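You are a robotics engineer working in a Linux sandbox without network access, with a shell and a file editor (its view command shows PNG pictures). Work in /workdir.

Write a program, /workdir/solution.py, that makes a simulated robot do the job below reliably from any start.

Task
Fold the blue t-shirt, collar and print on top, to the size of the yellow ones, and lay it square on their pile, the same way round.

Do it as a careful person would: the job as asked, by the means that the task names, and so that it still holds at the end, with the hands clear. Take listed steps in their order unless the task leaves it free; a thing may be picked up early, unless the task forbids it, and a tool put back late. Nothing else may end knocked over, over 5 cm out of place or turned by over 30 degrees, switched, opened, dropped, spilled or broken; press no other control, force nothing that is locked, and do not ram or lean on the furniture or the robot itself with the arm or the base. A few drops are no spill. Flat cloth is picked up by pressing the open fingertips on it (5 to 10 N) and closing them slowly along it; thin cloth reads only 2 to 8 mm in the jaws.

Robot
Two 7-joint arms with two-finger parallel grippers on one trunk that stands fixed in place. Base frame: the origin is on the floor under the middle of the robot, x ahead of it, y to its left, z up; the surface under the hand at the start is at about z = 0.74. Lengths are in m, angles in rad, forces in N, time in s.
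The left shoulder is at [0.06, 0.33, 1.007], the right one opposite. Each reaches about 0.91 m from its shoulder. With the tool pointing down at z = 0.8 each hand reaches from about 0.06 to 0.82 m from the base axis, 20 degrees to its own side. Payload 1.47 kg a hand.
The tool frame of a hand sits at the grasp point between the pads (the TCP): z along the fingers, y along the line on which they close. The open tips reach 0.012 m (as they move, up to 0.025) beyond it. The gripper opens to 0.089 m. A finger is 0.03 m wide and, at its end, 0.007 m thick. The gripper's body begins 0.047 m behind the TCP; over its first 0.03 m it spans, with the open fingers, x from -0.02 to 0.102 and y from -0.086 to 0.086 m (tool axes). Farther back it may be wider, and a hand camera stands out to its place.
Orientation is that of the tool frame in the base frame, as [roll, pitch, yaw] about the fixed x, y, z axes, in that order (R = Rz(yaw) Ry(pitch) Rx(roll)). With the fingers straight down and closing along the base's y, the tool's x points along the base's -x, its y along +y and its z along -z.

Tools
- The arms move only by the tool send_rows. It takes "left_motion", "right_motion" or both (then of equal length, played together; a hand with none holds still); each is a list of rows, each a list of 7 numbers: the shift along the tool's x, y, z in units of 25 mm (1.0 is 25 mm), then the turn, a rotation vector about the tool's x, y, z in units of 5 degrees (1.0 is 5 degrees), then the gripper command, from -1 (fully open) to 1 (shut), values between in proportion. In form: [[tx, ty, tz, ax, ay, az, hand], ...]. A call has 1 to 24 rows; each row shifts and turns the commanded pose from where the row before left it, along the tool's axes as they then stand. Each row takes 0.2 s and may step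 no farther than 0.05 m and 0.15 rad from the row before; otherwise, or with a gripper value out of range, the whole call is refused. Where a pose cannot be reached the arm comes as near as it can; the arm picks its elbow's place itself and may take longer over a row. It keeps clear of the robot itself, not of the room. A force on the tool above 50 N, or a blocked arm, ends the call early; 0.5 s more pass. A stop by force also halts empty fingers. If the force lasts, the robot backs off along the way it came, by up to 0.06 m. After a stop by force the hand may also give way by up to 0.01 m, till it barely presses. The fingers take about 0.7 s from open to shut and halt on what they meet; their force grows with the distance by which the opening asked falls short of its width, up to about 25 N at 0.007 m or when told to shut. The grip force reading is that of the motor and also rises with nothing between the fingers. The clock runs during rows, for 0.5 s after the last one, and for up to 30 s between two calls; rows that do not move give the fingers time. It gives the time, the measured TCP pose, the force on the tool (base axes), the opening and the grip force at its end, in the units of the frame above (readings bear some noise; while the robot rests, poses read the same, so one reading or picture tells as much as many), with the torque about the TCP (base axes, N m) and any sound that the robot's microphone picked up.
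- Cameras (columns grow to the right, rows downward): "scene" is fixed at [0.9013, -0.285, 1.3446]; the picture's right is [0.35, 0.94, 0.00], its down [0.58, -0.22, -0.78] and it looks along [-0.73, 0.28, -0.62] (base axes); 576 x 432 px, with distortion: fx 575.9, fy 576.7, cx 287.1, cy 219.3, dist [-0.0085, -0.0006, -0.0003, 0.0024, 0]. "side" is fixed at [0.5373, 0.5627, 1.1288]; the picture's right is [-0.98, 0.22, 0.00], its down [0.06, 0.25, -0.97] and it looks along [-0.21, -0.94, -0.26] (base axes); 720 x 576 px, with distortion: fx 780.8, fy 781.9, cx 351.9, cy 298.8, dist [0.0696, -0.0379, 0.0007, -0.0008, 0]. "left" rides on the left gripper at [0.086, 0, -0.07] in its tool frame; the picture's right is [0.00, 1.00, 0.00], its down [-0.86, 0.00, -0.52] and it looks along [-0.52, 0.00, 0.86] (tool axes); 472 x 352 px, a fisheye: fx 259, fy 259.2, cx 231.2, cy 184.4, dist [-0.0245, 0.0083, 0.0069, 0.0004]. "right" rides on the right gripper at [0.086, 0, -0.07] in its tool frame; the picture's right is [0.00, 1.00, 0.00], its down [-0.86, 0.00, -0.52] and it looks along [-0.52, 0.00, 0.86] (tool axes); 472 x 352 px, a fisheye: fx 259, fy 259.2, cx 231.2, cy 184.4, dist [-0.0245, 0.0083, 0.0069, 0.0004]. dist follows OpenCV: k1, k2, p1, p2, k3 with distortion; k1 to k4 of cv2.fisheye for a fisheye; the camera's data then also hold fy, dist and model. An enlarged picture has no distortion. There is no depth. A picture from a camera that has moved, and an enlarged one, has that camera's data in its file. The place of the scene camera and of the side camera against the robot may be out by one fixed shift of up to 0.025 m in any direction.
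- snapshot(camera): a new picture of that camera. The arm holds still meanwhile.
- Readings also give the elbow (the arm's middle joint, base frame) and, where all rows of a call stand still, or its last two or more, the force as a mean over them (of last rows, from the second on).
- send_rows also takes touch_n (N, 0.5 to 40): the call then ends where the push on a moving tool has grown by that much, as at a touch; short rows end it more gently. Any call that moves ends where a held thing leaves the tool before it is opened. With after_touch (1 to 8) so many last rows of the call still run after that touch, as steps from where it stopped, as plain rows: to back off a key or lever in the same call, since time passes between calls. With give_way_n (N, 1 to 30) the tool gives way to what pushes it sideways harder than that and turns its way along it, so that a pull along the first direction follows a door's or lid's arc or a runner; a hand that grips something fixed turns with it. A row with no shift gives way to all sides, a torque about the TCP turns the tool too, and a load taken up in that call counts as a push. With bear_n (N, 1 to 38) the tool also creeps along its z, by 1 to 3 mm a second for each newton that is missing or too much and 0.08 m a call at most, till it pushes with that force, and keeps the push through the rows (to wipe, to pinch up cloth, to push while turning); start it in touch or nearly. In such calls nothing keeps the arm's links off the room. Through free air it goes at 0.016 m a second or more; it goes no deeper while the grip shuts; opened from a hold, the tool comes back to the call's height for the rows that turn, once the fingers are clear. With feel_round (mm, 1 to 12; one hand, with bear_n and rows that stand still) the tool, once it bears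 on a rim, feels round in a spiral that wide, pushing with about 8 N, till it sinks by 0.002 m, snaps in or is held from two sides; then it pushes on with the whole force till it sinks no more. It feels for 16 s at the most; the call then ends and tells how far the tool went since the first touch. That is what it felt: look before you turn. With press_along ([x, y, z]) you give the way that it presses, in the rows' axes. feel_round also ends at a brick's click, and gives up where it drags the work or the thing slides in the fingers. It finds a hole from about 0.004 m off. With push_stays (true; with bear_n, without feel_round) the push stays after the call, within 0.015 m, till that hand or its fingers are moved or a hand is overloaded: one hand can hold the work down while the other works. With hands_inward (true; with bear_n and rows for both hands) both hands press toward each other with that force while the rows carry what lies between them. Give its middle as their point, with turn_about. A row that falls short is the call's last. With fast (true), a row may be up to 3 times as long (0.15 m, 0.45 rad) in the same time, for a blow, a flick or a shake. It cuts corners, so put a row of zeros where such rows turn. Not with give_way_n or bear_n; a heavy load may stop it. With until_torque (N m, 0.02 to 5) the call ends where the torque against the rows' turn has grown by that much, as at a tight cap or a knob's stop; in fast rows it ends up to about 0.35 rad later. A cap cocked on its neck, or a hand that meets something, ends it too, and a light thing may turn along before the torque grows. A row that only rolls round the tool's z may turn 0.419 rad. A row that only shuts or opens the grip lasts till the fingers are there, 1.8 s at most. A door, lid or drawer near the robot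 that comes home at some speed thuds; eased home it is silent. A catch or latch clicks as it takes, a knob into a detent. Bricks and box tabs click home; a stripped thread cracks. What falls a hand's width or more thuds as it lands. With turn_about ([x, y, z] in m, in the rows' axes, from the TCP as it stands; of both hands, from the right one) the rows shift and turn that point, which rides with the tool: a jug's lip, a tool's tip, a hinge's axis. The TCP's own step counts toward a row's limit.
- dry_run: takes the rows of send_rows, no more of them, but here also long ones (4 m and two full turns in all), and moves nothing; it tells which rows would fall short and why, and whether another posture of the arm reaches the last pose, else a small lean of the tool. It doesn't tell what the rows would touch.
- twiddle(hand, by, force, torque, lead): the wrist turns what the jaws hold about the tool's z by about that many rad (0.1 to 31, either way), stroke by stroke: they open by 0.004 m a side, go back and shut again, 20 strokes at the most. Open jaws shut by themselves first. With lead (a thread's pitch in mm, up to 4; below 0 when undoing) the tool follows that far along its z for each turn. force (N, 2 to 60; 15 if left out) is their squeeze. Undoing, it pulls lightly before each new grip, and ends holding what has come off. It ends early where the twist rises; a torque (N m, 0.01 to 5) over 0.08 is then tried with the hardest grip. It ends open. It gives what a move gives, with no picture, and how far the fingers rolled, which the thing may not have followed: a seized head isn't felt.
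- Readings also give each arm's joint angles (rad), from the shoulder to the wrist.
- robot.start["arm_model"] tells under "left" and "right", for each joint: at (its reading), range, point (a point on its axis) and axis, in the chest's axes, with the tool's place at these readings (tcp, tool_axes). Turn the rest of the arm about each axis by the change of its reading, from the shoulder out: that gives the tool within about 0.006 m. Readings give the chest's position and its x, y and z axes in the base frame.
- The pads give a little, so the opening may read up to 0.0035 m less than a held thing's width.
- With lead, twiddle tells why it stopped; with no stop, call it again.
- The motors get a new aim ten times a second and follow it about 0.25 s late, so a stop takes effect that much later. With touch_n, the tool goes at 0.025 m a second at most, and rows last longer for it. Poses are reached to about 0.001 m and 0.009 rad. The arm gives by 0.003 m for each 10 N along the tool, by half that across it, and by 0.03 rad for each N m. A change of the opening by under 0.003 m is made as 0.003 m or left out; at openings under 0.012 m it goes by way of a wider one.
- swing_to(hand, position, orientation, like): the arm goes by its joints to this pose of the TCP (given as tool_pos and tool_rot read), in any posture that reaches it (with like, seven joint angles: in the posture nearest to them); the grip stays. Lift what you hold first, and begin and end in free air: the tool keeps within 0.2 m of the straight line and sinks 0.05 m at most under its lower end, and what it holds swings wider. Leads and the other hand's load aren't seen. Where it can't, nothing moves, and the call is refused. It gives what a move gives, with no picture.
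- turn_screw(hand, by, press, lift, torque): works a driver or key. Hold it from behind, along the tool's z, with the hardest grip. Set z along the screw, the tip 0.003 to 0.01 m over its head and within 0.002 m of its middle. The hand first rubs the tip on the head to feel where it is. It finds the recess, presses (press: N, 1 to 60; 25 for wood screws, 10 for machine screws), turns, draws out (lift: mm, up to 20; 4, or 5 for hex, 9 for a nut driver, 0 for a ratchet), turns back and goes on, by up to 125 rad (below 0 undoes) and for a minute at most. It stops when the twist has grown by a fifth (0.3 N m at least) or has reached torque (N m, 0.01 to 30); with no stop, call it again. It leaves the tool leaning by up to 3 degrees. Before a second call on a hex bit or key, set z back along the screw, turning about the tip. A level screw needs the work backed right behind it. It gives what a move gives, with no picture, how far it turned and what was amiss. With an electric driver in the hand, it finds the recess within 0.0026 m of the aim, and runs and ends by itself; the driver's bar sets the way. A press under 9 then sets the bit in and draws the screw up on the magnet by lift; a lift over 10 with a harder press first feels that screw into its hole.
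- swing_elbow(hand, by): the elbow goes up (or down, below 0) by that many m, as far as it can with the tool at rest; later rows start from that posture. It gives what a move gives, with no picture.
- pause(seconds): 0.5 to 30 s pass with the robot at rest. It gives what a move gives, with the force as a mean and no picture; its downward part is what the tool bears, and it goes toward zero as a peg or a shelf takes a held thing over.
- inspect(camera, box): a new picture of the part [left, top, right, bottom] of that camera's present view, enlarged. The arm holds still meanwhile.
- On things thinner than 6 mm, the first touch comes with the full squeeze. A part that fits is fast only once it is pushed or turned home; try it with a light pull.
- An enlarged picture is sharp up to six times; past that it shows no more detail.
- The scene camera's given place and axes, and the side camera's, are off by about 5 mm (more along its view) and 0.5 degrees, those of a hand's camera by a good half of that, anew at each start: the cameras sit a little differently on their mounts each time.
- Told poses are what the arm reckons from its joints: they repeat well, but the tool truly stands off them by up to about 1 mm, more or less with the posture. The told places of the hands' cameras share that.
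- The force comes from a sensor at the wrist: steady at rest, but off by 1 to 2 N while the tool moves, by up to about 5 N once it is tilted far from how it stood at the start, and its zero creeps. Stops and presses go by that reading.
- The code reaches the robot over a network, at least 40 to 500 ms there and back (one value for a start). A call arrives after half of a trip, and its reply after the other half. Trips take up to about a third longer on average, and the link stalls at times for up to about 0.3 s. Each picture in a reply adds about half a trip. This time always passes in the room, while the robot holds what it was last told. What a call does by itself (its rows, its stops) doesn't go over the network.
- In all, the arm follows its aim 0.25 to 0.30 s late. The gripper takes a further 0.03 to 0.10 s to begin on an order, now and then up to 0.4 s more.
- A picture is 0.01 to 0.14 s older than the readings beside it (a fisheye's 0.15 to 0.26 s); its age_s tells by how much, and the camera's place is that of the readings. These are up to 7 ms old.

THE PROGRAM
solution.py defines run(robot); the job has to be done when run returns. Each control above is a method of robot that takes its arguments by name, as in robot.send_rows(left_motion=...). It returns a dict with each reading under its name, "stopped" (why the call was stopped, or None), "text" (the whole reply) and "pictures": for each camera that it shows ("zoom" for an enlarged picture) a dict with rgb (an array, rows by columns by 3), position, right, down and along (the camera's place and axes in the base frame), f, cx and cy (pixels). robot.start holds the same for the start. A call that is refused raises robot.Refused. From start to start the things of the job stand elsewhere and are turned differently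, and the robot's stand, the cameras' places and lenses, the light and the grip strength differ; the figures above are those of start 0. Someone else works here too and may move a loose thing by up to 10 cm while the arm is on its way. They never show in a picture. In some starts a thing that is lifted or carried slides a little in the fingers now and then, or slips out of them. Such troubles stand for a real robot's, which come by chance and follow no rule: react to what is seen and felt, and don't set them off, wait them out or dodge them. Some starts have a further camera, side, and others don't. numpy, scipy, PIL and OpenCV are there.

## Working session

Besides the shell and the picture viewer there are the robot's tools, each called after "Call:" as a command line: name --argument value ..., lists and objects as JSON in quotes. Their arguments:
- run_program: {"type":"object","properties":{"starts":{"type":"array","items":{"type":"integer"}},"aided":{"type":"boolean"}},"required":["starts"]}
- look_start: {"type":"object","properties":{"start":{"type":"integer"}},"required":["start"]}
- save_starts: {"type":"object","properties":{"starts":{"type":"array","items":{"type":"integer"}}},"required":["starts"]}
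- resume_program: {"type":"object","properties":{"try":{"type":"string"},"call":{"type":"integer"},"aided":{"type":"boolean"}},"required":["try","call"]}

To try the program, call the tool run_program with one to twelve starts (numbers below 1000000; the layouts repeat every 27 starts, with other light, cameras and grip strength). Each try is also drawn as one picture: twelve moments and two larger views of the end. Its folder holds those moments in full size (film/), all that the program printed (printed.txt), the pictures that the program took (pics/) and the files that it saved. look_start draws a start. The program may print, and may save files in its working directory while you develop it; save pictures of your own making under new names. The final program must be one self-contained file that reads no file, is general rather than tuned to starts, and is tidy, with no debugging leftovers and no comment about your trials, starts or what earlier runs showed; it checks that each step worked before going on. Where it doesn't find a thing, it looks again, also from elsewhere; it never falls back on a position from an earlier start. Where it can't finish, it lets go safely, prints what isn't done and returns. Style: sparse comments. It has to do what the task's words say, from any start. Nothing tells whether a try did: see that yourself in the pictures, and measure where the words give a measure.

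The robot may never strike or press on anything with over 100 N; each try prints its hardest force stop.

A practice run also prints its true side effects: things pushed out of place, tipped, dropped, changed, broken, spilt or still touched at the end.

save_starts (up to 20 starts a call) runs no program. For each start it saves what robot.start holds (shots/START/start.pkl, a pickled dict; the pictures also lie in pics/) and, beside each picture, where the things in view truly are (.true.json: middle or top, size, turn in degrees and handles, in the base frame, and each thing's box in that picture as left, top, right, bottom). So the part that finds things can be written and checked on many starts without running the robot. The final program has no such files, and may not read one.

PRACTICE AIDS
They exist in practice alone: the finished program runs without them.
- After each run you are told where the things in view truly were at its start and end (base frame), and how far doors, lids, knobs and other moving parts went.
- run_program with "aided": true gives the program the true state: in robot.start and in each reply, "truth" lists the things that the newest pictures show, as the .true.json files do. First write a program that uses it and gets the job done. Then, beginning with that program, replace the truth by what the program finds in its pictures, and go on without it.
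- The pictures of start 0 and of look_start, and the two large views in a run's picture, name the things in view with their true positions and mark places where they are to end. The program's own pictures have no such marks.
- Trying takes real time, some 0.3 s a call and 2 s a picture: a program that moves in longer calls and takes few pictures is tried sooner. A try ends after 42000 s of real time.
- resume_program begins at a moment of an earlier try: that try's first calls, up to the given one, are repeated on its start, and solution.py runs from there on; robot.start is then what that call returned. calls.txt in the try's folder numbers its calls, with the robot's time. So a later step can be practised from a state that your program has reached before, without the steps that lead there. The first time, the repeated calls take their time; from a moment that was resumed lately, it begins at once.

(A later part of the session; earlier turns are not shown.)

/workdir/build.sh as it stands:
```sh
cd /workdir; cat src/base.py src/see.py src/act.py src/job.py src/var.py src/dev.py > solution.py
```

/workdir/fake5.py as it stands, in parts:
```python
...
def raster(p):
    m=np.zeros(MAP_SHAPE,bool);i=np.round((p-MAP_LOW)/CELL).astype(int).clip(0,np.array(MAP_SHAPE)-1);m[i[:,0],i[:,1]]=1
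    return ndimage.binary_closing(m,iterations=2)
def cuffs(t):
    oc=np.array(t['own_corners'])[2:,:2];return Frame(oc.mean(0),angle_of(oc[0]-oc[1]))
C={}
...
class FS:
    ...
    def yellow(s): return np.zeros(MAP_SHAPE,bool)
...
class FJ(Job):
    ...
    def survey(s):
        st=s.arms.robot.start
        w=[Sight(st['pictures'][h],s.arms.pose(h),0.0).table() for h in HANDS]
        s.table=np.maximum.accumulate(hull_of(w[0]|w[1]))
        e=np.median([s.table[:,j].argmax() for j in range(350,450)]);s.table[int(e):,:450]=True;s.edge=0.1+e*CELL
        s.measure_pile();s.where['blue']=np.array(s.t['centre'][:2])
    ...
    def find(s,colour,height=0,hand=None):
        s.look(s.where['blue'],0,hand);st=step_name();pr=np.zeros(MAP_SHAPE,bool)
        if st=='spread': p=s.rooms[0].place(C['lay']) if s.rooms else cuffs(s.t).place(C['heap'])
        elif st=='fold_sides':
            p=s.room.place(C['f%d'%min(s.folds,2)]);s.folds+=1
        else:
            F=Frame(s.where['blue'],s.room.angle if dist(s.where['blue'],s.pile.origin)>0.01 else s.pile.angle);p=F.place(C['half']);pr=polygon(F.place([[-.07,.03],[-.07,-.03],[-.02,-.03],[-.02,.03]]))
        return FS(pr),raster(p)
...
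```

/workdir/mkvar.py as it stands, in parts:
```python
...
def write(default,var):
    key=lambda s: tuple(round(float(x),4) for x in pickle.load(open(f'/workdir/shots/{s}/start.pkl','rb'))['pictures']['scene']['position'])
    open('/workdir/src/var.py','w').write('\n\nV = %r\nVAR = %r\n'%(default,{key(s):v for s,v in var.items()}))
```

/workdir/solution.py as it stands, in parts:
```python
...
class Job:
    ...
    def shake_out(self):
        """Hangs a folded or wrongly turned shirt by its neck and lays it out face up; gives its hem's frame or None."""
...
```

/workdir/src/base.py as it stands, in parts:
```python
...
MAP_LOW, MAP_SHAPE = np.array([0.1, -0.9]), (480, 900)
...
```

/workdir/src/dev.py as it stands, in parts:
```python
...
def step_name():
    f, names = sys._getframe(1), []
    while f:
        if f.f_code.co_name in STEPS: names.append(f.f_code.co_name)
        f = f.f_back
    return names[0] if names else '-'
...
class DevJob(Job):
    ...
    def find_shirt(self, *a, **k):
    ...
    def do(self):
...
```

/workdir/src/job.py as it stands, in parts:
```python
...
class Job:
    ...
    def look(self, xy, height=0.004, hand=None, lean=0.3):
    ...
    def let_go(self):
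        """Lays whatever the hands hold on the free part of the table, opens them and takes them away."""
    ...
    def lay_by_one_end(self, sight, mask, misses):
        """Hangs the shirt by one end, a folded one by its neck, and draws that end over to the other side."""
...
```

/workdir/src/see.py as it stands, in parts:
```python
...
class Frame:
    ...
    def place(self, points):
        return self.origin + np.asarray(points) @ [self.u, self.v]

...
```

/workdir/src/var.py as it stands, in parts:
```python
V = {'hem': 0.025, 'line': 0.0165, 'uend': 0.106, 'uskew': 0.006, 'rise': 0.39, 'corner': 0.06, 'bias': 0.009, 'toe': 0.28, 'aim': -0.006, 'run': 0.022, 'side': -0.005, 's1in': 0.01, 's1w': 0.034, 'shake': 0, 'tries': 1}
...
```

```bash
cd /workdir; cat src/job.py
```

```text
# ---------------------------------------------------------------- the job

class Job:
    def __init__(self, robot):
        self.arms = Arms(robot)
        self.table = np.zeros(MAP_SHAPE, bool)
        self.pile = self.pile_height = self.room = None
        self.where, self.heaped = {}, True

    # -- looking

    def picture(self, hand, height):
        cam = self.arms.call('snapshot', camera=hand)['pictures'][hand]
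        return Sight(cam, self.arms.pose(hand), height)

    def look(self, xy, height=0.004, hand=None, lean=0.3):
        hand = hand or nearer_hand(xy)
        tip = [np.clip(xy[0], 0.35, 0.75) - 0.05, np.clip(xy[1], -0.65, 0.65), 1.16]
        travel(self.arms, {hand: Pose(tip, np.pi * SIDE[hand], (lean, 0), FULL)})
        for h in HANDS:
            self.arms.straighten(h)
        self.arms.call('pause', seconds=0.5)
        return self.picture(hand, height)

    def find(self, colour, height=0.004, hand=None):
        """A sight from right above the blue shirt or the yellow pile, and its mask."""
        spots = [self.where.get(colour), (0.55, 0.0), (0.55, -0.45), (0.55, 0.45), (0.35, 0.0), (0.75, 0.0)]
        for spot in spots:
            for _ in range(3 * (spot is not None)):
                sight = self.look(spot, height, hand)
                mask = biggest(getattr(sight, colour)() & self.table)
                if area(mask) < 0.01:
                    break
                points = places(mask)
                self.where[colour] = middle = (points.min(0) + points.max(0)) / 2
                if sight.shows_whole(mask) and dist(middle, spot) < 0.06:
                    return sight, mask
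                spot = middle
            hand = None
        raise Trouble(f'the {colour} cloth was not found')

    def survey(self):
        wood = np.zeros(MAP_SHAPE, bool)
        for y in (-0.3, 0.3):
            sight = self.look((0.5, y), 0.0, lean=0.42)
            wood |= sight.table()
            for colour in ('blue', 'yellow'):
                mask = biggest(getattr(sight, colour)() & hull_of(wood))
                if area(mask) > 0.01:
                    self.where[colour] = places(mask).mean(0)
        self.table = np.maximum.accumulate(hull_of(wood))
        self.measure_pile()

    def measure_pile(self, hand=None):
        sight, mask = self.find('yellow', self.pile_height or 0.03, hand)
        if self.pile_height is None:
            hand = nearer_hand(self.where['yellow'])
            second = self.look(self.where['yellow'] - [0, 0.16 * SIDE[hand]], sight.height, hand)
            self.pile_height = height_of_print([(sight, mask), (second, biggest(second.yellow() & self.table))]) + 0.006
        sight = sight.on_level(self.pile_height - 0.014)
        pile = Parcel(sight, hull_of(biggest(sight.yellow() & self.table)))
        if not pile.face_up:
            raise Trouble('the print on the pile was not found')
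        self.pile = pile

    def pile_moved(self, sight):
        sight = sight.on_level(self.pile_height - 0.006)
        return self.pile.follow(sight, biggest(sight.yellow() & self.table))

    def find_shirt(self, height=0.004, hand=None):
        sight, mask = self.find('blue', height, hand)
        floor = self.floor_at(self.where['blue'], 0.0)
        if floor:
            sight = sight.on_level(floor + height)
            mask = biggest(sight.blue() & self.table)
        return sight, mask

    def floor_at(self, xy, margin=0.03):
        return self.pile_height if (np.abs(self.pile.local(xy)) < self.pile.size / 2 + margin).all() else 0.0

    def room_for(self, outline, holds, ways):
        """The frame in which that outline lies on the table and clear of the pile, with the holds in reach."""
        free = np.minimum(depth_in(self.table) - 0.025, -depth_in(polygon(self.pile.corners())))
        outline = line_through(outline + outline[:1], 0.03)
        origins = np.stack(np.meshgrid(np.arange(0.55, 0.9, 0.01), np.arange(-0.5, 0.5, 0.01)), -1).reshape(-1, 2)
        angles, costs = np.radians(np.arange(-30, 31, 5)), []
        for angle in angles:
            turned = Frame((0, 0), angle)
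            clear = sample(free, origins[:, None] + turned.place(outline)).min(1)
            cost = ((0.045 - clear).clip(0) / 0.012) ** 2 + (angle / 0.25) ** 2 + (origins[:, 1] / 0.5) ** 2
            for hand, point, slack in holds:
                reach = arm_length(hand, origins + turned.place(point))
                cost += ((reach - 0.76).clip(0) / slack) ** 2 + ((reach - 0.6).clip(0) / 0.25) ** 2
            costs.append(cost)
        for k in np.argsort(costs, axis=None)[:300]:
            room = Frame(origins[k % len(origins)], angles[k // len(origins)])
            if feasible(ways(room), 0.02):
                self.room = room
                return room
        raise Trouble('there is no room to lay the shirt out')

    # -- gripping

    def pinch(self, grips, sight, mask, least=0.0012):
        """Presses the open fingertips on the cloth and closes them; lets go again unless every hand has cloth."""
        arms, poses = self.arms, {h: level_grip(h, g) for h, g in grips.items()}
        floor, low = (max(self.floor_at(g.tip, margin) for g in grips.values()) for margin in (0.03, -0.01))
        apart = 0.1 * (len(grips) - 1)

        def over(*heights):
            return {h: [Pose(at(p.tip, z + lowest(p)), None, p.lean) for z in heights] for h, p in poses.items()}

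        travel(arms, {h: Pose(at(p.tip[:2] + [0, apart * SIDE[h]], floor + 0.18), p.yaw, p.lean, p.width) for h, p in poses.items()})
        arms.move(over(floor + 0.08, floor + 0.08))
        if any(has_moved(mask, self.picture(h, sight.height), p.tip[:2]) for h, p in poses.items()):
            return False
        arms.move(over(floor + 0.016, floor + 0.007))
        if low < floor:
            arms.move(over(low + 0.007), step=0.01, touch_n=6)
        width = max(p.width for p in poses.values())
        stopped = arms.jaws(grips, [width] * 4 + [width / 2, 0.0], bear_n=7)
        if not stopped and all(least < arms.opening(h) < 0.016 for h in grips):
            return True
        release(arms, grips, width)
        return False

    def put_down(self, held):
        room, arms = self.room, self.arms
        shift = room.place([-0.06, 0]) - np.mean([p.tip[:2] for p in held.values()], 0)
        ways = {}
        for h, p in arms.poses().items():
            ways[h] = [Pose(at(p.tip, max(p.tip[2] - TABLE_Z, 0.3)), None, p.lean)]
            if h in held:
                ways[h] += [Pose(at(p.tip[:2] + shift - k * room.u, z), None, p.lean) for k, z in ((0.2, 0.3), (0, 0.04))]
            else:
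                ways[h] += [Pose(HOME[h] + [0, 0.2 * SIDE[h], 0]), Pose()]
        arms.move(ways)
        self.where['blue'] = room.place([-0.15, 0])

    def let_go(self):
        """Lays whatever the hands hold on the free part of the table, opens them and takes them away."""
        held = {h: p for h, p in self.arms.poses().items() if self.arms.holds(h)}
        if held:
            with suppress(Trouble):
                self.put_down(held)
        with suppress(Trouble):
            self.arms.jaws(HANDS, [0.045] * 3)
            travel(self.arms, {})
        for h in HANDS:
            if self.arms.pose(h).tip[2] < HOME[h][2] - 0.03:
                with suppress(Trouble):
                    self.arms.swing(h, Pose(HOME[h], SIDE[h] * np.pi, np.zeros(2)))

    # -- the steps

    def room_for_ends(self):
        outline = both_sides([(0.03, 0.23), (-0.08, 0.22), (-0.27 if self.heaped else -0.36, 0.17)])
        return self.room_for(outline, [(h, (0, 0.21 * SIDE[h]), 0.03) for h in HANDS], self.laying_by_ends)

    def laying_by_ends(self, room, span=0.42):
        drop = 0.34 if self.heaped else 0.43
        return level_pair(room, [(-drop - 0.01, drop, span), (-0.05, 0.04, span), (0, 0.012, span)])

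    def lay_by_ends(self, grips, sight, mask):
        """Takes two ends of the shirt, draws them taut and lays it out; tells whether it got hold of them."""
        arms, room = self.arms, self.room_for_ends()
        if not self.pinch(grips, sight, mask):
            return False
        line = grips['left'].tip - grips['right'].tip
        span = np.linalg.norm(line) + 0.05 * self.heaped
        yaws = {h: g.yaw + room.angle + np.pi / 2 - angle_of(line) for h, g in grips.items()}
        ways = level_pair(room, [(-0.15, 0.26, span), (-0.23, 0.38 if self.heaped else 0.47, span)], yaws)
        arms.move({h: [Pose(at(g.tip, 0.08), None, g.lean)] + ways[h] for h, g in grips.items()})
        if not self.heaped:
            shake(arms, HANDS, -0.11 * room.u)
        arms.move(self.laying_by_ends(room, stretch(arms, 0.58, 3.5)), step=0.04)
        release(arms, HANDS, 0.04)
        self.where['blue'] = room.place([-0.12, 0])
        return True

    def lay_by_one_end(self, sight, mask, misses):
        """Hangs the shirt by one end, a folded one by its neck, and draws that end over to the other side."""
        arms, room, parcel = self.arms, self.room_for_ends(), Parcel(sight, mask)
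        floor = self.floor_at(parcel.origin, 0.0)
        neck = parcel.place([-near_edge(parcel.local(parcel.points) * [-1, 1], 0.0), 0])
        end = min(farthest_apart(corners_of(mask, 0.0005)), key=lambda p: p[0])
        if parcel.is_like(self.pile.size, 0.07, 0.75) and arm_length(nearer_hand(neck), neck) < 0.78 and misses < 3:
            end = neck
        way, side = inward(mask, end), 1 if end[1] < parcel.origin[1] else -1
        tip = end + (0.015 + 0.005 * (misses % 3) + 0.02 * (floor > 0)) * way
        line = room.place([[-0.15, side * v] for v in (-0.24, 0.19, 0.24)])
        hand = nearer_hand(tip) if max(arm_length(h, tip) for h in HANDS) > 0.72 else nearer_hand(*line)
        if not self.pinch({hand: Pose(tip, yaw_for(hand, tip, way, heading(0.0)), None, 0.04)}, sight, mask):
            return False
        up = [(tip, floor + 0.1), (no_farther(hand, parcel.origin, 0.65), 0.54), (no_farther(hand, line[0], 0.68), 0.54)]
        aside = Pose(HOME[OTHER[hand]] - [0, 0.25 * SIDE[hand], 0])
        arms.move({hand: [Pose(at(xy, z)) for xy, z in up], OTHER[hand]: [Pose(), aside, Pose()]})
        shake(arms, [hand], -0.11 * heading(azimuth(hand, line[0])))
        arms.move({hand: [Pose(at(no_farther(hand, xy, 0.78), z)) for xy, z in zip(line[1:], (0.04, 0.012))]}, step=0.04)
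        release(arms, [hand], 0.04)
        self.where['blue'] = room.place([-0.15, 0])
        return True

    def lay_by_hem(self, grips, sight, mask):
        """Hangs the shirt by its hem, lays it face down and turns the corners in; tells whether it got hold of them."""
        arms = self.arms

        def yaws(room, degrees):
            return {h: room.angle + SIDE[h] * np.radians(degrees) for h in HANDS}

        def laying(room, span=0.3):
            legs = [level_pair(room, [(u, z, span)], yaws(room, yaw)) for u, z, yaw in ((-0.445, 0.46, 90), (-0.05, 0.04, 120), (0, 0.015, 135))]
            return {h: [leg[h][0] for leg in legs] for h in HANDS}

        outline = [(u - 0.39, v - 0.015) for u, v in both_sides(COLLAR[2:3] + FLANK)]
        holds = [(h, (0, 0.16 * SIDE[h]), 0.03) for h in HANDS] + [(h, (0, 0.03 * SIDE[h]), 0.07) for h in HANDS]
        room = self.room_for(outline, holds, laying)
        if not self.pinch(grips, sight, mask):
            return False
        onward = unit(places(mask).mean(0) - np.mean([g.tip for g in grips.values()], 0))
        ways = level_pair(room, [(-0.22, 0.36, 0.28), (-0.22, 0.48, 0.28)], yaws(room, 90))
        arms.move({h: [Pose(at(g.tip + 0.04 * onward, 0.12))] + ways[h] for h, g in grips.items()})
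        span = stretch(arms, HEM + 0.05, 2.5)
        if V['shake']:
            arms.move(level_pair(room, [(-0.22, 0.5, span)]))
            shake(arms, HANDS, -0.11 * room.u)
        ways = laying(room, span)
        arms.move({h: way[:1] for h, way in ways.items()}, step=0.025)
        arms.move({h: way[1:] for h, way in ways.items()}, step=0.04)
        self.where['blue'] = room.place([-0.18, 0])
        if abs(span - HEM) > 0.035:
            release(arms, HANDS)
            raise Trouble('the hem was not caught by its corners')
        for h in ('right', 'left'):
            s = SIDE[h]
            start, end = arms.pose(h).tip[:2], room.place([0, s * V['hem']])
            way = [Pose(at(xy, z + 0.006), yaws(room, 150 + 15 * k)[h]) for k, (xy, z) in enumerate(arc(start, end, 0.045, 0.008))]
            turned = feasible({h: way})
            if turned:
                arms.move({h: way}, step=0.03)
            release(arms, [h], 0.035, 0.012 * unit(room.u + (-s if turned else s) * room.v))
            if h == 'right':
                arms.move({h: [Pose(at(room.place([-0.25, -0.45]), 0.35))]})
        return True

    def two_handed(self, sight, mask, lays, misses):
        """The ways, best first, in which both hands can lay the shirt out from where it lies."""
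        if lies_backward(sight, mask) or self.floor_at(self.where['blue'], 0.0):
            return []
        hem = find_hem(mask)
        options = [(self.lay_by_hem, hem_grips(mask, hem, 0.008 + 0.004 * misses))] if hem else []
        for ends in pairs_of_ends(mask, self.room, lays):
            if dist(*ends) > (0.2 if self.heaped else 0.32):
                options.append((self.lay_by_ends, end_grips(mask, ends, 0.026 + 0.004 * misses, self.heaped)))
        return [option for option in options if within_reach(option[1])]

    def spread(self):
        """Lays the shirt out, as often as it takes, until it can be laid on its face by the hem."""
        lays = misses = 0
        for _ in range(12):
            sight, mask = self.find_shirt()
            self.pile_moved(sight)
            options = self.two_handed(sight, mask, lays, misses % 3)[misses // 3:]
            lay, grips = options[0] if options else (None, None)
            if not (lay(grips, sight, mask) if lay else self.lay_by_one_end(sight, mask, misses)):
                misses += 1
                continue
            if lay == self.lay_by_hem:
                return
            lays, misses, self.heaped = lays + 1 if lay else 0, 0, False
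        raise Trouble('the shirt could not be spread')

    def fold_sides(self):
        """Turns over whatever lies beyond the two fold lines, until a strip is left."""
        line, misses = self.pile.size[1] / 2 - V['line'], 0  # the folds ease outward afterwards
        for _ in range(10):
            sight, mask = self.find_shirt()
            shirt, miss = find_collar(mask, self.room.angle)
            local = shirt.local(places(mask))
            if area(sight.print_on(mask)) > 0.0004 or miss > 0.004 or abs(local[:, 0].max() - LENGTH) > 0.035:
                raise Trouble('the shirt does not lie flat on its face')
            flap = next_flap(local, line)
            if flap is None:
                return shirt, sight, mask
            (u, v), s = flap, np.sign(flap[1])
            drawn_out = np.interp(abs(v), [0.16, 0.185, 0.205, 0.235], [0.15, 0.18, 0.209, 0.219])
            start = shirt.place([u, v - s * (0.009 + 0.005 * misses)])
            end = shirt.place([np.clip(V['uend'] + s * V['uskew'], u - 0.05, u) if u < 0.25 else u, s * (2 * line - drawn_out)])
            hand = nearer_hand(start, end)
            if not self.pinch({hand: Pose(start, yaw_for(hand, start, shirt.v, shirt.u), None, 0.032)}, sight, mask):
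                misses += 1
                continue
            misses = 0
            self.arms.move({hand: [Pose(at(xy, z)) for xy, z in arc(start, end, V['rise'] * dist(start, end), 0.014)]}, step=0.03)
            release(self.arms, [hand], 0.032, -s * shirt.v * 0.02)
        raise Trouble('the sides would not stay folded')

    def fold_in_half(self):
        """Carries the shoulders over to the hem, so that the chest comes on top."""
        for attempt in range(4):
            shirt, sight, mask = self.fold_sides()
            local = shirt.local(places(mask))
            low, high = np.percentile(local[local[:, 0] < 0.06, 1], [0.5, 99.5])
            grips = {}
            for h in HANDS:
                v = (low + high) / 2 + SIDE[h] * np.clip((high - low) / 2 - 0.018, 0.056, 0.066)
                tip = shirt.place([near_edge(local, v) + 0.015 + 0.005 * attempt, v])
                grips[h] = Pose(tip, shirt.angle + SIDE[h] * np.radians(250), -0.24 * SIDE[h] * shirt.v, 0.045)
            if self.pinch(grips, sight, mask, 0.0012 + 0.001 * (attempt < 2)):
                break
        else:
            raise Trouble('the shoulders could not be pinched')
        start = Frame(np.mean([g.tip for g in grips.values()], 0), shirt.angle)
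        run = 2 * (self.pile.size[0] - shirt.local(start.origin)[0]) - V['run']
        back = 0.0
        while back < 0.16 and max(arm_length(h, g.tip + (run - back) * shirt.u) for h, g in grips.items()) > 0.835:
            back += 0.01
        stations = [(start.place([-back, 0]), 0.03)] * (back > 0) + arc(start.place([-back, 0]), start.place([run - back, V['aim']]), 0.4 * run, 0.024, 8)
        self.arms.move(carried(grips, start, [(xy, z, shirt.angle, 0.0) for xy, z in stations]), step=0.035)
        release(self.arms, HANDS, 0.045, 0.02 * shirt.u)
        self.where['blue'] = shirt.place([0.33 - back, 0])

    def onto_pile(self, parcel, grips):
        """Ways that hang the parcel over the far edge of the pile and lay it down from there."""
        start = Frame(np.mean([g.tip for g in grips.values()], 0), parcel.angle)
        u, v = parcel.local(start.origin)
        hang, angle = parcel.collar_end() - u, parcel.angle + wrap(self.pile.angle - parcel.angle)
        middle = (parcel.collar_end() - parcel.size[0] / 2) / 2 - V['bias']
        floor, top, toe = self.floor_at(parcel.origin, 0.0), self.pile_height, V['toe']
        lift = [(start.place([k, 0]), z, start.angle, toe * t) for k, z, t in
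                ((0, floor + 0.04, 0), (0.05, floor + 0.15, 0.8), (0.12, top + hang + 0.04, 1))]
        lay = [(self.pile.place([u - middle + k, v + V['side']]), top + z, angle, toe * t) for k, z, t in
               ((hang + 0.015, hang + 0.035, 1), (hang + 0.012, hang, 1), (hang - 0.03, hang - 0.02, 1), (0.03, 0.04, 0.3), (0, 0.011, 0))]
        return drawn_in(carried(grips, start, lift + lay), 0.025)

    def carry_over(self, parcel, sight, mask, misses):
        """Hangs the folded shirt by its fold and lays it on the pile, collar first; tells whether it got hold of it."""
        arms, hand = self.arms, nearer_hand(self.pile.origin)
        local = parcel.local(parcel.points)
        low, high = np.percentile(local[local[:, 0] < -0.06, 1], [0.5, 99.5])

        def edge(side, inset):
            v = (low + high) / 2 + side * max((high - low) / 2 - V['corner'], 0.056)
            return parcel.place([near_edge(local, v) + inset + 0.004 * misses, v])

        def follow_way(legs, step):
            arms.move({h: way[legs] for h, way in self.onto_pile(parcel, grips).items()}, step=step)

        grips = {h: Pose(edge(SIDE[h], 0.008), parcel.angle + SIDE[h] * np.radians(255), -0.24 * SIDE[h] * parcel.v, 0.05) for h in HANDS}
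        if not feasible(self.onto_pile(parcel, grips)):
            grips = {hand: Pose(edge(0, 0.012), yaw_for(hand, parcel.origin, parcel.u, SIDE[hand] * parcel.v), (0, 0), 0.05)}
        if not self.pinch(grips, sight, mask, 0.0012 + 0.0033 * (misses < 2)):
            return False
        follow_way(slice(4), 0.03)
        for _ in range(3):
            check_hold(arms, grips)
            if not self.pile_moved(self.picture(hand, self.pile_height)):
                break
            follow_way(slice(3, 4), 0.03)
        follow_way(slice(4, None), 0.025)
        release(arms, grips, 0.05, -0.006 * self.pile.u)
        self.where['blue'] = self.where['yellow'] = self.pile.origin
        return True

    def stack(self):
        """Lays the folded shirt on the pile, and once more where it does not lie square."""
        eye = nearer_hand(self.pile.origin, self.where['blue'])
        self.measure_pile(eye)
        choosy, misses = self.arms.clock() < CHOOSY_UNTIL, 0
        for _ in range(6):
            sight, mask = self.find_shirt(0.014, eye)
            parcel = Parcel(sight, mask)
            if self.floor_at(parcel.origin, 0.0):
                neat = parcel.is_like(self.pile.size, *((0.022, 0.84) if choosy else (0.026, 0.8)))
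            else:
                neat = parcel.is_like(self.pile.size - HANGING, *((0.026, 0.82) if choosy else (0.05, 0.75)))
            if not neat:
                raise Trouble('the shirt is not folded square to the size of the others')
            if parcel.lies_on(self.pile, 0.022 if choosy else 0.026):
                return
            misses = 0 if self.carry_over(parcel, sight, mask, misses) else misses + 1
        raise Trouble('the shirt does not lie square on the pile')

    def do(self):
        if self.pile is None:
            self.survey()
        self.spread()
        self.fold_in_half()
        self.stack()


def run(robot):
    job = Job(robot)
    for attempt in range(1, 9):
        try:
            job.do()
            print('The blue t-shirt lies folded on the pile.')
            return
        except Trouble as trouble:
            print(f'Attempt {attempt} failed: {trouble}.')
        finally:
            job.let_go()
        if job.arms.clock() > TRY_UNTIL:
            break
        job.heaped = job.room is None
    print('Not done: the blue t-shirt does not lie neatly folded on the pile.')
```

```bash
cd /workdir; cat src/var.py src/dev.py; cat mkvar.py; cat fake5.py
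```

```text
V = {'hem': 0.025, 'line': 0.0165, 'uend': 0.106, 'uskew': 0.006, 'rise': 0.39, 'corner': 0.06, 'bias': 0.009, 'toe': 0.28, 'aim': -0.006, 'run': 0.022, 'side': -0.005, 's1in': 0.01, 's1w': 0.034, 'shake': 0, 'tries': 1}
VAR = {(0.8904, 0.0626, 1.4537): {'shake': 0}, (0.7401, 0.6553, 1.5497): {'shake': 0}, (0.827, -0.7164, 1.2902): {'shake': 0}, (0.6856, -0.2813, 1.464): {'shake': 0}, (0.8401, -0.2473, 1.4118): {'shake': 1}, (0.8753, -0.3819, 1.2641): {'shake': 1}, (0.8943, 0.1674, 1.317): {'shake': 1}, (0.8384, 0.5722, 1.2822): {'shake': 1}, (0.1386, -0.7839, 1.3382): {'shake': 1, 's1in': 0.026, 's1w': 0.04}, (0.7365, -0.2818, 1.4694): {'shake': 1, 's1in': 0.026, 's1w': 0.04}, (0.804, 0.1178, 1.4193): {'shake': 1, 's1in': 0.026, 's1w': 0.04}, (0.8707, 0.2606, 1.4361): {'shake': 1, 's1in': 0.026, 's1w': 0.04}}


import time, pickle, traceback, sys
_T = [time.time()]
_LOG = open('log.txt', 'w')
def say(*a):
    print(*a, file=_LOG, flush=True)
def shirt_of(r):
    t = [t for t in r.get('truth') or [] if 'blue' in t['name']]
    return t[0] if t else None
def step_name():
    f, names = sys._getframe(1), []
    while f:
        if f.f_code.co_name in STEPS: names.append(f.f_code.co_name)
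        f = f.f_back
    return names[0] if names else '-'
STEPS = ('survey', 'measure_pile', 'lay_by_ends', 'lay_by_hem', 'fold_sides', 'fold_in_half', 'carry_over', 'stack', 'do', 'let_go', 'spread', 'lay_by_one_end', 'put_down')
class Logged:
    def __init__(self, robot):
        self.r, self.start, self.n = robot, robot.start, 0
        self.Refused = robot.Refused
        self.reply = None
    def __getattr__(self, name):
        def f(**kw):
            r = self.reply = getattr(self.r, name)(**kw)
            self.n += 1
            _T.append(time.time())
            g = lambda k, p='%.3f': ' '.join(p % v for v in np.atleast_1d(r[k]))
            if 'left_tool_pos' in r:
                extra = [l[:230] for l in r['text'].split('\n') if not l.startswith(('clock', 'left_', 'right_', 'chest', 'left joints', 'right joints'))]
                n = max([len(v) for k, v in kw.items() if k.endswith('_motion')] + [0])
                side = lambda h: '%s w%.4f F%.0f q%s' % (g(h + '_tool_pos'), r[h + '_width'], np.linalg.norm(r[h + '_contact_force']), ','.join('%.1f' % r[h + '_joint angles'][k] for k in (0, 1, 6)))
                say('%3d %s %s[%d] t=%.1f real=%.0f L %s | R %s %s' % (self.n, step_name(), name[:5], n, r['clock'], _T[-1] - _T[-2], side('left'), side('right'), extra or ''))
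            return r
        return f
PlainJob, PlainArms, plain_run = Job, Arms, run
class DevJob(Job):
    count = 0
    def keep(self, kind, sight, **more):
        self.count += 1
        d = dict(cam=sight.cam, tool=sight.pose.frame(), width=sight.pose.width, height=sight.height, truth=self.arms.robot.reply.get('truth'), call=self.arms.robot.n, **more)
        pickle.dump(d, open('p%02d_%s_%s.pkl' % (self.count, step_name(), kind), 'wb'))
    def picture(self, hand, height):
        s = PlainJob.picture(self, hand, height)
        if sys._getframe(1).f_code.co_name != 'look' or step_name() == 'survey':
            self.keep(hand, s)
        return s
    def find(self, colour, *a, **k):
        sight, mask = PlainJob.find(self, colour, *a, **k)
        if colour == 'yellow':
            self.keep(colour, sight, zoom=None)
        return sight, mask
    def find_shirt(self, *a, **k):
        sight, mask = PlainJob.find_shirt(self, *a, **k)
        hand = min(HANDS, key=lambda h: dist(self.arms.pose(h).tip, sight.pose.tip))
        uv = project(sight.cam, np.c_[places(mask), np.full(mask.sum(), TABLE_Z + sight.height)])[0]
        box = [*np.maximum(uv.min(0) - 14, 0), *np.minimum(uv.max(0) + 14, [471, 351])]
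        self.keep('blue', sight, zoom=self.arms.call('inspect', camera=hand, box=[int(k) for k in box])['pictures']['zoom'])
        say('FOUND blue', self.count, self.where['blue'].round(3), shirt_of(self.arms.robot.reply))
        if step_name() == 'stack':
            parcel = Parcel(sight, mask)
            laid = self.floor_at(parcel.origin, 0.0) > 0
            L = self.pile.local(parcel.points)
            say('CHECK', 'laid' if laid else 'table', (1000 * parcel.size).round(), 'fill %.2f' % parcel.fill, 'up', parcel.face_up, 'pile', (1000 * self.pile.size).round(),
                ('edges', (1000 * (np.array([L.max(0), -L.min(0)]) + CELL / 2 - self.pile.size / 2)).round().tolist(), 'angle %.1f' % np.degrees(wrap(parcel.angle - self.pile.angle))) if laid else '')
            if V.get('fault') == ('final' if laid else 'parcel'):
                V['fault'] = None
                raise Trouble('forced')
        return sight, mask
    def fold_sides(self):
        r = PlainJob.fold_sides(self)
        if V.get('fault') == 'strip':
            V['fault'] = None
            raise Trouble('forced')
        return r
    def measure_pile(self, *a):
        PlainJob.measure_pile(self, *a)
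        say('PILE', self.pile.origin.round(3), '%.1f' % np.degrees(self.pile.angle), self.pile.size.round(3), 'height %.4f' % self.pile_height)
    def room_for(self, *a):
        r = PlainJob.room_for(self, *a)
        say('ROOM', r.origin.round(3), '%.0f' % np.degrees(r.angle))
        return r
    def pinch(self, grips, *a, **k):
        ok = PlainJob.pinch(self, grips, *a, **k)
        say('PINCH', step_name(), ok, {h[0]: (g.tip.round(3).tolist(), round(float(np.degrees(g.yaw))), level_grip(h, g).lean.round(2).tolist(), self.arms.opening(h)) for h, g in grips.items()}, 'gap %.3f' % gap_between(self.arms.poses()))
        return ok
    def pile_moved(self, sight):
        r = PlainJob.pile_moved(self, sight)
        if r: say('PILE MOVED', self.pile.origin.round(3), '%.1f' % np.degrees(self.pile.angle))
        return r
    attempt = -1
    def do(self):
        self.attempt += 1
        say('ATTEMPT', self.attempt)
        if self.attempt >= V.get('tries', 4) or self.arms.clock() > V.get('until', 800): raise RuntimeError('enough')
        try:
            PlainJob.do(self)
        except Exception:
            say(traceback.format_exc())
            raise
class DevArms(Arms):
    def move(self, ways, *a, **k):
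        fault, caller = V.get('fault'), sys._getframe(1).f_code.co_name
        if isinstance(fault, tuple) and caller == fault[0] and any(map(self.holds, ways)):
            V['seen'] = V.get('seen', 0) + 1
            if V['seen'] == fault[1]:
                V['fault'] = None
                part = {h: w[:fault[2]] for h, w in ways.items()}
                PlainArms.move(self, part, *a, **k)
                self.jaws(fault[3], [0.04] * 4)
                self.jaws(fault[3], [0.0] * 2)
                raise Trouble('forced slip')
        return PlainArms.move(self, ways, *a, **k)
PILES = [(.468,.174,-16),(.61,.265,10),(.508,.323,-14),(.552,.112,2),(.558,.152,2),(.476,.31,2),(.428,.229,-24),(.61,.046,-16),(.496,.293,18),(.639,.275,-17),(.558,.194,-19),(.371,.033,1),(.453,.194,-21),(.509,.165,2),(.494,.244,16),(.423,-.033,11),(.568,.178,10),(.518,.192,21),(.527,.181,-14),(.36,.548,9),(.632,.395,-10),(.56,.383,-11),(.548,.327,4),(.496,.275,26),(.467,.254,2),(.625,.233,-23),(.644,.185,-28)]
def run(robot):
    global Job, Arms
    V.update(VAR.get(tuple(round(float(x), 4) for x in robot.start['pictures']['scene']['position']), {}))
    say('VAR', V)
    Job, Arms = DevJob, DevArms
    try:
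        plain_run(Logged(robot))
    except Exception:
        say(traceback.format_exc()); print(traceback.format_exc()[-60:])
    for cam in ('scene', 'side'):
        if cam in robot.start['pictures']:
            robot.snapshot(camera=cam)
# writes src/var.py from a dict start -> variant; starts are told apart by the scene camera's place
import pickle
def write(default,var):
    key=lambda s: tuple(round(float(x),4) for x in pickle.load(open(f'/workdir/shots/{s}/start.pkl','rb'))['pictures']['scene']['position'])
    open('/workdir/src/var.py','w').write('\n\nV = %r\nVAR = %r\n'%(default,{key(s):v for s,v in var.items()}))
# kinematic dry run of the whole plan on a layout, with canned cloth shapes
import os,sys,pickle,json,glob
os.makedirs('/tmp/f',exist_ok=True);os.chdir('/tmp/f')
exec(open('/workdir/solution.py').read())
class FP:
    def __init__(s,tool,w=FULL): s.t,s.width=tool,w
    def frame(s): return s.t
def canned(tag,h=0.004,s=1):
    d=pickle.load(open(f'/workdir/runs/008_start{s}/sv_{tag}.pkl','rb'));S=Sight(d['cams'][0],FP(d['tool']),h)
    return places(biggest(S.blue())),[t for t in d['truth'] if 'blue' in t['name']][0]
def raster(p):
    m=np.zeros(MAP_SHAPE,bool);i=np.round((p-MAP_LOW)/CELL).astype(int).clip(0,np.array(MAP_SHAPE)-1);m[i[:,0],i[:,1]]=1
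    return ndimage.binary_closing(m,iterations=2)
def cuffs(t):
    oc=np.array(t['own_corners'])[2:,:2];return Frame(oc.mean(0),angle_of(oc[0]-oc[1]))
C={}
p,t=canned('0heap');C['heap']=cuffs(t).local(p)
C['lay']=Frame((0.66,-0.105),0).local(canned('1lay')[0])
for k,tag in (('f0','3hemr'),('f1','3heml'),('f2','4sides')): C[k]=Frame((0.77,-0.105),0).local(canned(tag)[0])
C['flat']=places(polygon(np.array([(u+0.2,v) for u,v in both_sides(COLLAR+FLANK)])))-[0.59,0.01]
p=canned('5half',0.016)[0];C['half']=p-(p.min(0)+p.max(0))/2
class Robot:
    class Refused(Exception): pass
    def __init__(s,n):
        s.start=pickle.load(open(f'/workdir/shots/{n}/start.pkl','rb'));s.st=dict(s.start);s.notes=[]
        for h in HANDS:
            s.st[h+'_joint angles']=list(s.st[h+'_joint angles'])
        s.gap=1;s.rows=0
    def send_rows(s,**k):
        st=s.st=dict(s.st)
        for h in HANDS:
            rows=k.get(h+'_motion')
            if not rows: continue
            assert len(rows)<=24
            p=np.array(st[h+'_tool_pos']);R=Rotation.from_euler('xyz',st[h+'_tool_rot']).as_matrix();q=list(st[h+'_joint angles'])
            for r in rows[:(13 if len(rows)>10 else 2)] if 'touch_n' in k else rows:
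                r=np.array(r);m=3 if k.get('fast') else 1
                assert np.linalg.norm(r[:3])*.025<=0.05*m and np.linalg.norm(r[3:6])*np.radians(5)<=0.15*m and abs(r[6])<=1,(r,)
                a0=azimuth(h,p);p=p+R@r[:3]*.025;R=R@Rotation.from_rotvec(r[3:6]*np.radians(5)).as_matrix();q[6]+=SIDE[h]*(-r[5]*np.radians(5)-wrap(azimuth(h,p)-a0))
                z=R[:,2];lean=unit(z[:2])*np.arccos(np.clip(-z[2],-1,1));sp=wrist_span(h,p+TIP*z,lean)
                if sp>0.644: s.notes.append((step_name(),h[0],'span',round(sp,2)))
                if np.linalg.norm(lean)>0.75: s.notes.append((step_name(),h[0],'lean',round(np.linalg.norm(lean),1)))
            q[0]=-SIDE[h]*azimuth(h,p)
            st[h+'_tool_pos']=list(p);st[h+'_tool_rot']=list(Rotation.from_matrix(R).as_euler('xyz'));st[h+'_joint angles']=q
            st[h+'_width']=max(0.006,(1-r[6])*0.089/2)
        st['stopped']='touch' if 'touch_n' in k else None
        st['clock']+=0.5+0.2*len(k.get('left_motion') or k.get('right_motion'))
        return st
    def pause(s,**k): return s.st
    def snapshot(s,**k): return s.st
    def swing_to(s,**k): return s.st
class FS:
    height=0.004
    def __init__(s,pr): s.pr=pr
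    def print_on(s,m): return s.pr
    def on_level(s,h): return s
    def yellow(s): return np.zeros(MAP_SHAPE,bool)
has_moved=lambda *a:False
Parcel.follow=lambda *a:False
if len(sys.argv)>1 and '=' in sys.argv[1]: V.update(eval('dict(%s)'%sys.argv.pop(1)))
class FJ(Job):
    def __init__(s,n):
        Job.__init__(s,Robot(n));s.n=n;s.out=[];s.rooms=[]
        tr=json.load(open(f'/workdir/shots/{n}/pics/000_left.true.json'))['things']
        s.t=[t for t in tr if 'blue' in t['name']][0];s.folds=0
    def picture(s,h,z): return FS(None)
    def survey(s):
        st=s.arms.robot.start
        w=[Sight(st['pictures'][h],s.arms.pose(h),0.0).table() for h in HANDS]
        s.table=np.maximum.accumulate(hull_of(w[0]|w[1]))
        e=np.median([s.table[:,j].argmax() for j in range(350,450)]);s.table[int(e):,:450]=True;s.edge=0.1+e*CELL
        s.measure_pile();s.where['blue']=np.array(s.t['centre'][:2])
    def measure_pile(s,h=None):
        x,y,a=PILES[s.n];s.pile=Parcel.__new__(Parcel);Frame.__init__(s.pile,(x,y),np.radians(a));s.pile.size=np.array([.223,.185]);s.pile_height=0.042
        s.look(s.pile.origin)
    def room_for(s,o,h,w):
        s.room=Job.room_for(s,o,h,w);s.rooms.append(s.room)
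        P=s.room.place(line_through(o+o[:1]))
        s.out.append('room %.2f %.2f %3.0f e%.3f p%.3f'%(*s.room.origin,np.degrees(s.room.angle),P[:,0].min()-s.edge,-sample(depth_in(polygon(s.pile.corners())),P).max()));return s.room
    def find(s,colour,height=0,hand=None):
        s.look(s.where['blue'],0,hand);st=step_name();pr=np.zeros(MAP_SHAPE,bool)
        if st=='spread': p=s.rooms[0].place(C['lay']) if s.rooms else cuffs(s.t).place(C['heap'])
        elif st=='fold_sides':
            p=s.room.place(C['f%d'%min(s.folds,2)]);s.folds+=1
        else:
            F=Frame(s.where['blue'],s.room.angle if dist(s.where['blue'],s.pile.origin)>0.01 else s.pile.angle);p=F.place(C['half']);pr=polygon(F.place([[-.07,.03],[-.07,-.03],[-.02,-.03],[-.02,.03]]))
        return FS(pr),raster(p)
    def pinch(s,g,*a):
        r=Job.pinch(s,g,*a)
        s.out.append('%s%s'%(''.join('%s%.1f'%(h[0],np.linalg.norm(s.arms.pose(h).lean)) for h in g),'/%d'%(1000*gap_between(s.arms.poses())) if len(g)>1 else ''));return r
for n in map(int,sys.argv[1:]) if len(sys.argv)>1 else range(27):
    j=FJ(n)
    try:
        j.do(2)
        if V.get('again'):
            if V['again']==2: j.where['blue']=j.room.place([-0.12,0])
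            j.out.append('| %s'%(j.shake_out() is not None))
    except Trouble as e: j.out.append('TROUBLE %s %s'%(e,[f.name for f in traceback.extract_tb(e.__traceback__)][1:]))
    N={}
    for a,b,c,v in j.arms.robot.notes: N[a[-4:]+' '+b+' '+c]=max(N.get(a[-4:]+' '+b+' '+c,0),float(v))
    print(n,' '.join(j.out),N or '',flush=True)
```

```bash
cd /workdir; python3 - <<'E'
import re
s=open('fake5.py').read()
s=s.replace("""    def yellow(s): return np.zeros(MAP_SHAPE,bool)
""","""    def yellow(s): return np.zeros(MAP_SHAPE,bool)
""")
s=s.replace("""    def find(s,colour,height=0,hand=None):
        s.look(s.where['blue'],0,hand);st=step_name();pr=np.zeros(MAP_SHAPE,bool)
        if st=='spread': p=s.rooms[0].place(C['lay']) if s.rooms else cuffs(s.t).place(C['heap'])""","""    def find_shirt(s,height=0,hand=None):
        s.look(s.where['blue'],0,hand);st=step_name();pr=np.zeros(MAP_SHAPE,bool)
        if st=='spread': p=s.rooms[0].place(C['lay']) if s.rooms else cuffs(s.t).place(C['heap'])""")
s=s.replace("""        j.do(2)
        if V.get('again'):
            if V['again']==2: j.where['blue']=j.room.place([-0.12,0])
            j.out.append('| %s'%(j.shake_out() is not None))
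""","""        if V.get('again')==3:
            j.survey();sight,mask=FS(np.zeros(MAP_SHAPE,bool)),raster(cuffs(j.t).place(C['heap']))
            j.out.append('| %s'%j.lay_by_one_end(sight,mask,0))
        else:
            j.do()
        if V.get('again') in (1,2):
            j.let_go();j.heaped=False
            if V['again']==2: j.where['blue']=j.room.place([-0.1,0])
            sight,mask=j.find_shirt()
            j.out.append('| %s'%j.lay_by_one_end(sight,mask,0))
""")
s=s.replace("""s.out.append('%s%s'%(''.join(""","""s.out.append(sys._getframe(1).f_code.co_name[-4:]+':%s%s'%(''.join(""")
open('fake5.py','w').write(s)
import mkvar
mkvar.write(dict(hem=.025,line=.0195,uend=.106,uskew=.006,rise=.39,corner=.06,bias=.009,toe=.28,aim=-.006,run=.022,side=-.005,shake=0),{})
E
sh build.sh; time python3 fake5.py 2>&1 | cut -c1-330
```

```text
0 room 0.60 -0.21   0 e0.084 p0.040 ends:l0.0r0.0/25 room 0.70 -0.15   5 e0.063 p0.040 _hem:l0.0r0.0/116 ides:r0.0 ides:r0.0 half:l0.2r0.2/69 over:l0.2r0.2/47 
1 room 0.64 -0.11   0 e0.072 p0.050 ends:l0.0r0.0/24 room 0.76 -0.06   5 e0.071 p0.029 _hem:l0.0r0.0/116 ides:r0.0 ides:r0.0 half:l0.2r0.2/69 over:l0.2r0.2/47 {'over r lean': 1.0}
2 room 0.64 -0.06   0 e0.168 p0.042 ends:l0.0r0.0/58 room 0.66 -0.02   0 e0.068 p0.049 _hem:l0.0r0.0/116 ides:r0.0 ides:l0.0 half:l0.2r0.2/69 over:l0.2r0.2/47 
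3 room 0.55 -0.26   0 e0.080 p0.049 ends:l0.0r0.0/25 room 0.66 -0.20   5 e0.069 p0.043 _hem:l0.0r0.0/109 ides:r0.0 ides:r0.0 half:l0.2r0.2/69 over:l0.2r0.2/47 
4 room 0.56 -0.22   0 e0.076 p0.049 ends:l0.0r0.0/21 room 0.68 -0.16   5 e0.075 p0.037 _hem:l0.0r0.0/116 ides:r0.0 ides:r0.0 half:l0.2r0.2/69 over:l0.2r0.2/47 
5 room 0.60 -0.05   0 e0.082 p0.045 ends:l0.0r0.0/58 room 0.71 -0.06   0 e0.072 p0.050 _hem:l0.0r0.0/116 ides:r0.0 ides:r0.0 half:l0.2r0.2/69 over:l0.2r0.2/47 
6 room 0.60 -0.16   0 e0.134 p0.045 ends:l0.0r0.0/59 room 0.66 -0.10   5 e0.073 p0.046 _hem:l0.0r0.0/116 ides:r0.0 ides:r0.0 half:l0.2r0.2/69 over:l0.2r0.2/47 
7 room 0.75 -0.33  10 e0.059 p0.035 ends:l0.1r0.0/31 room 0.81 -0.20  25 e0.047 p0.019 _hem:l0.0r0.0/104 ides:r0.0 ides:r0.0 half:l0.2r0.2/62 TROUBLE the shirt is not folded square to the size of the others ['do', 'stack'] 
8 room 0.64 -0.06   0 e0.172 p0.045 ends:l0.0r0.0/25 room 0.66 -0.04   5 e0.071 p0.027 _hem:l0.0r0.0/116 ides:r0.0 ides:r0.0 half:l0.2r0.2/69 over:l0.2r0.2/47 {'over r lean': 0.8}
9 room 0.64 -0.11   0 e0.074 p0.045 ends:l0.0r0.0/59 room 0.75 -0.04   0 e0.064 p0.042 _hem:l0.0r0.0/116 ides:r0.0 ides:l0.0 half:l0.2r0.2/69 over:l0.2r0.2/47 {'over r lean': 0.8}
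10 room 0.59 -0.21   0 e0.068 p0.051 ends:l0.0r0.0/25 room 0.71 -0.11   5 e0.067 p0.041 _hem:l0.0r0.0/116 ides:r0.0 ides:r0.0 half:l0.2r0.2/69 over:l0.2r0.2/47 
11 room 0.55 -0.33   0 e0.080 p0.050 ends:l0.0r0.0/24 room 0.66 -0.25  15 e0.075 p0.042 _hem:l0.0r0.0/103 ides:r0.0 ides:r0.0 half:l0.2r0.2/69 TROUBLE the shirt is not folded square to the size of the others ['do', 'stack'] 
12 room 0.59 -0.20   0 e0.070 p0.046 ends:l0.0r0.0/58 room 0.71 -0.14   5 e0.069 p0.042 _hem:l0.0r0.0/116 ides:r0.0 ides:r0.0 half:l0.2r0.2/69 over:l0.2r0.2/47 
13 room 0.59 -0.20   0 e0.078 p0.045 ends:l0.0r0.0/25 room 0.70 -0.15  10 e0.068 p0.043 _hem:l0.0r0.0/116 ides:r0.0 ides:r0.0 half:l0.2r0.2/70 over:l0.2r0.2/47 
14 room 0.64 -0.11   0 e0.076 p0.050 ends:l0.0r0.0/25 room 0.75 -0.11   5 e0.065 p0.044 _hem:l0.0r0.0/116 ides:r0.0 ides:r0.0 half:l0.2r0.2/69 over:l0.2r0.2/47 
15 room 0.59 -0.38   0 e0.070 p0.048 ends:l0.0r0.0/25 room 0.73 -0.29  20 e0.102 p0.037 _hem:l0.0r0.0/101 ides:r0.0 ides:r0.0 half:l0.2r0.2/51 TROUBLE the shirt is not folded square to the size of the others ['do', 'stack'] {'_hem l lean': 1.0, '_hem l span': 0.65, 'ides l lean': 0.9}
16 room 0.60 -0.19   0 e0.084 p0.044 ends:l0.0r0.0/24 room 0.71 -0.14   5 e0.073 p0.028 _hem:l0.0r0.0/116 ides:r0.0 ides:r0.0 half:l0.2r0.2/69 over:l0.2r0.2/47 
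17 room 0.60 -0.18   0 e0.140 p0.042 ends:l0.0r0.0/59 room 0.65 -0.15   5 e0.069 p0.049 _hem:l0.0r0.0/116 ides:r0.0 ides:r0.0 half:l0.2r0.2/69 over:l0.2r0.2/47 
18 room 0.55 -0.21   0 e0.078 p0.049 ends:l0.0r0.0/25 room 0.66 -0.12   5 e0.067 p0.043 _hem:l0.0r0.0/116 ides:r0.0 ides:r0.0 half:l0.2r0.2/69 over:l0.2r0.2/47 
19 room 0.57 0.00   0 e0.084 p0.254 ends:l0.0r0.0/60 room 0.67 0.01   0 e0.064 p0.224 _hem:l0.0r0.0/116 ides:r0.0 ides:l0.0 half:l0.2r0.2/69 over:l0.2r0.2/47 {'over r lean': 1.4}
20 room 0.69 0.00   0 e0.074 p0.053 ends:l0.0r0.0/61 room 0.80 0.00   0 e0.064 p0.093 _hem:l0.0r0.0/116 ides:r0.0 ides:l0.0 half:l0.2r0.2/69 over:l0.2r0.2/47 {'over r lean': 1.4}
21 room 0.65 0.00   0 e0.132 p0.042 ends:l0.0r0.0/25 room 0.71 0.00   0 e0.072 p0.085 _hem:l0.0r0.0/116 ides:r0.0 ides:l0.0 half:l0.2r0.2/69 over:l0.2r0.2/47 {'over r lean': 0.9}
22 room 0.63 -0.04   0 e0.112 p0.050 ends:l0.0r0.0/25 room 0.71 -0.05   0 e0.072 p0.051 _hem:l0.0r0.0/116 ides:r0.0 ides:r0.0 half:l0.2r0.2/69 over:l0.2r0.2/47 {'over r lean': 0.9}
23 room 0.62 -0.10   0 e0.096 p0.047 ends:l0.0r0.0/25 room 0.71 -0.10   5 e0.065 p0.043 _hem:l0.0r0.0/116 ides:r0.0 ides:r0.0 half:l0.2r0.2/69 over:l0.2r0.2/47 {'over r lean': 0.8}
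24 room 0.64 -0.10   0 e0.072 p0.043 ends:l0.0r0.0/60 room 0.76 -0.09   5 e0.071 p0.050 _hem:l0.0r0.0/116 ides:r0.0 ides:r0.0 half:l0.2r0.2/69 over:l0.2r0.2/47 
25 room 0.73 -0.17   0 e0.072 p0.049 ends:l0.0r0.0/59 room 0.83 -0.07   5 e0.051 p0.033 _hem:l0.0r0.0/116 ides:r0.0 ides:r0.0 half:l0.2r0.2/69 over:l0.2r0.2/47 
26 room 0.68 -0.23   0 e0.068 p0.050 ends:l0.0r0.0/59 room 0.79 -0.12  10 e0.058 p0.039 _hem:l0.0r0.0/116 ides:r0.0 ides:r0.0 half:l0.2r0.2/70 over:l0.2r0.2/47 
real	0m33.977s
user	0m32.843s
sys	0m1.055s
```

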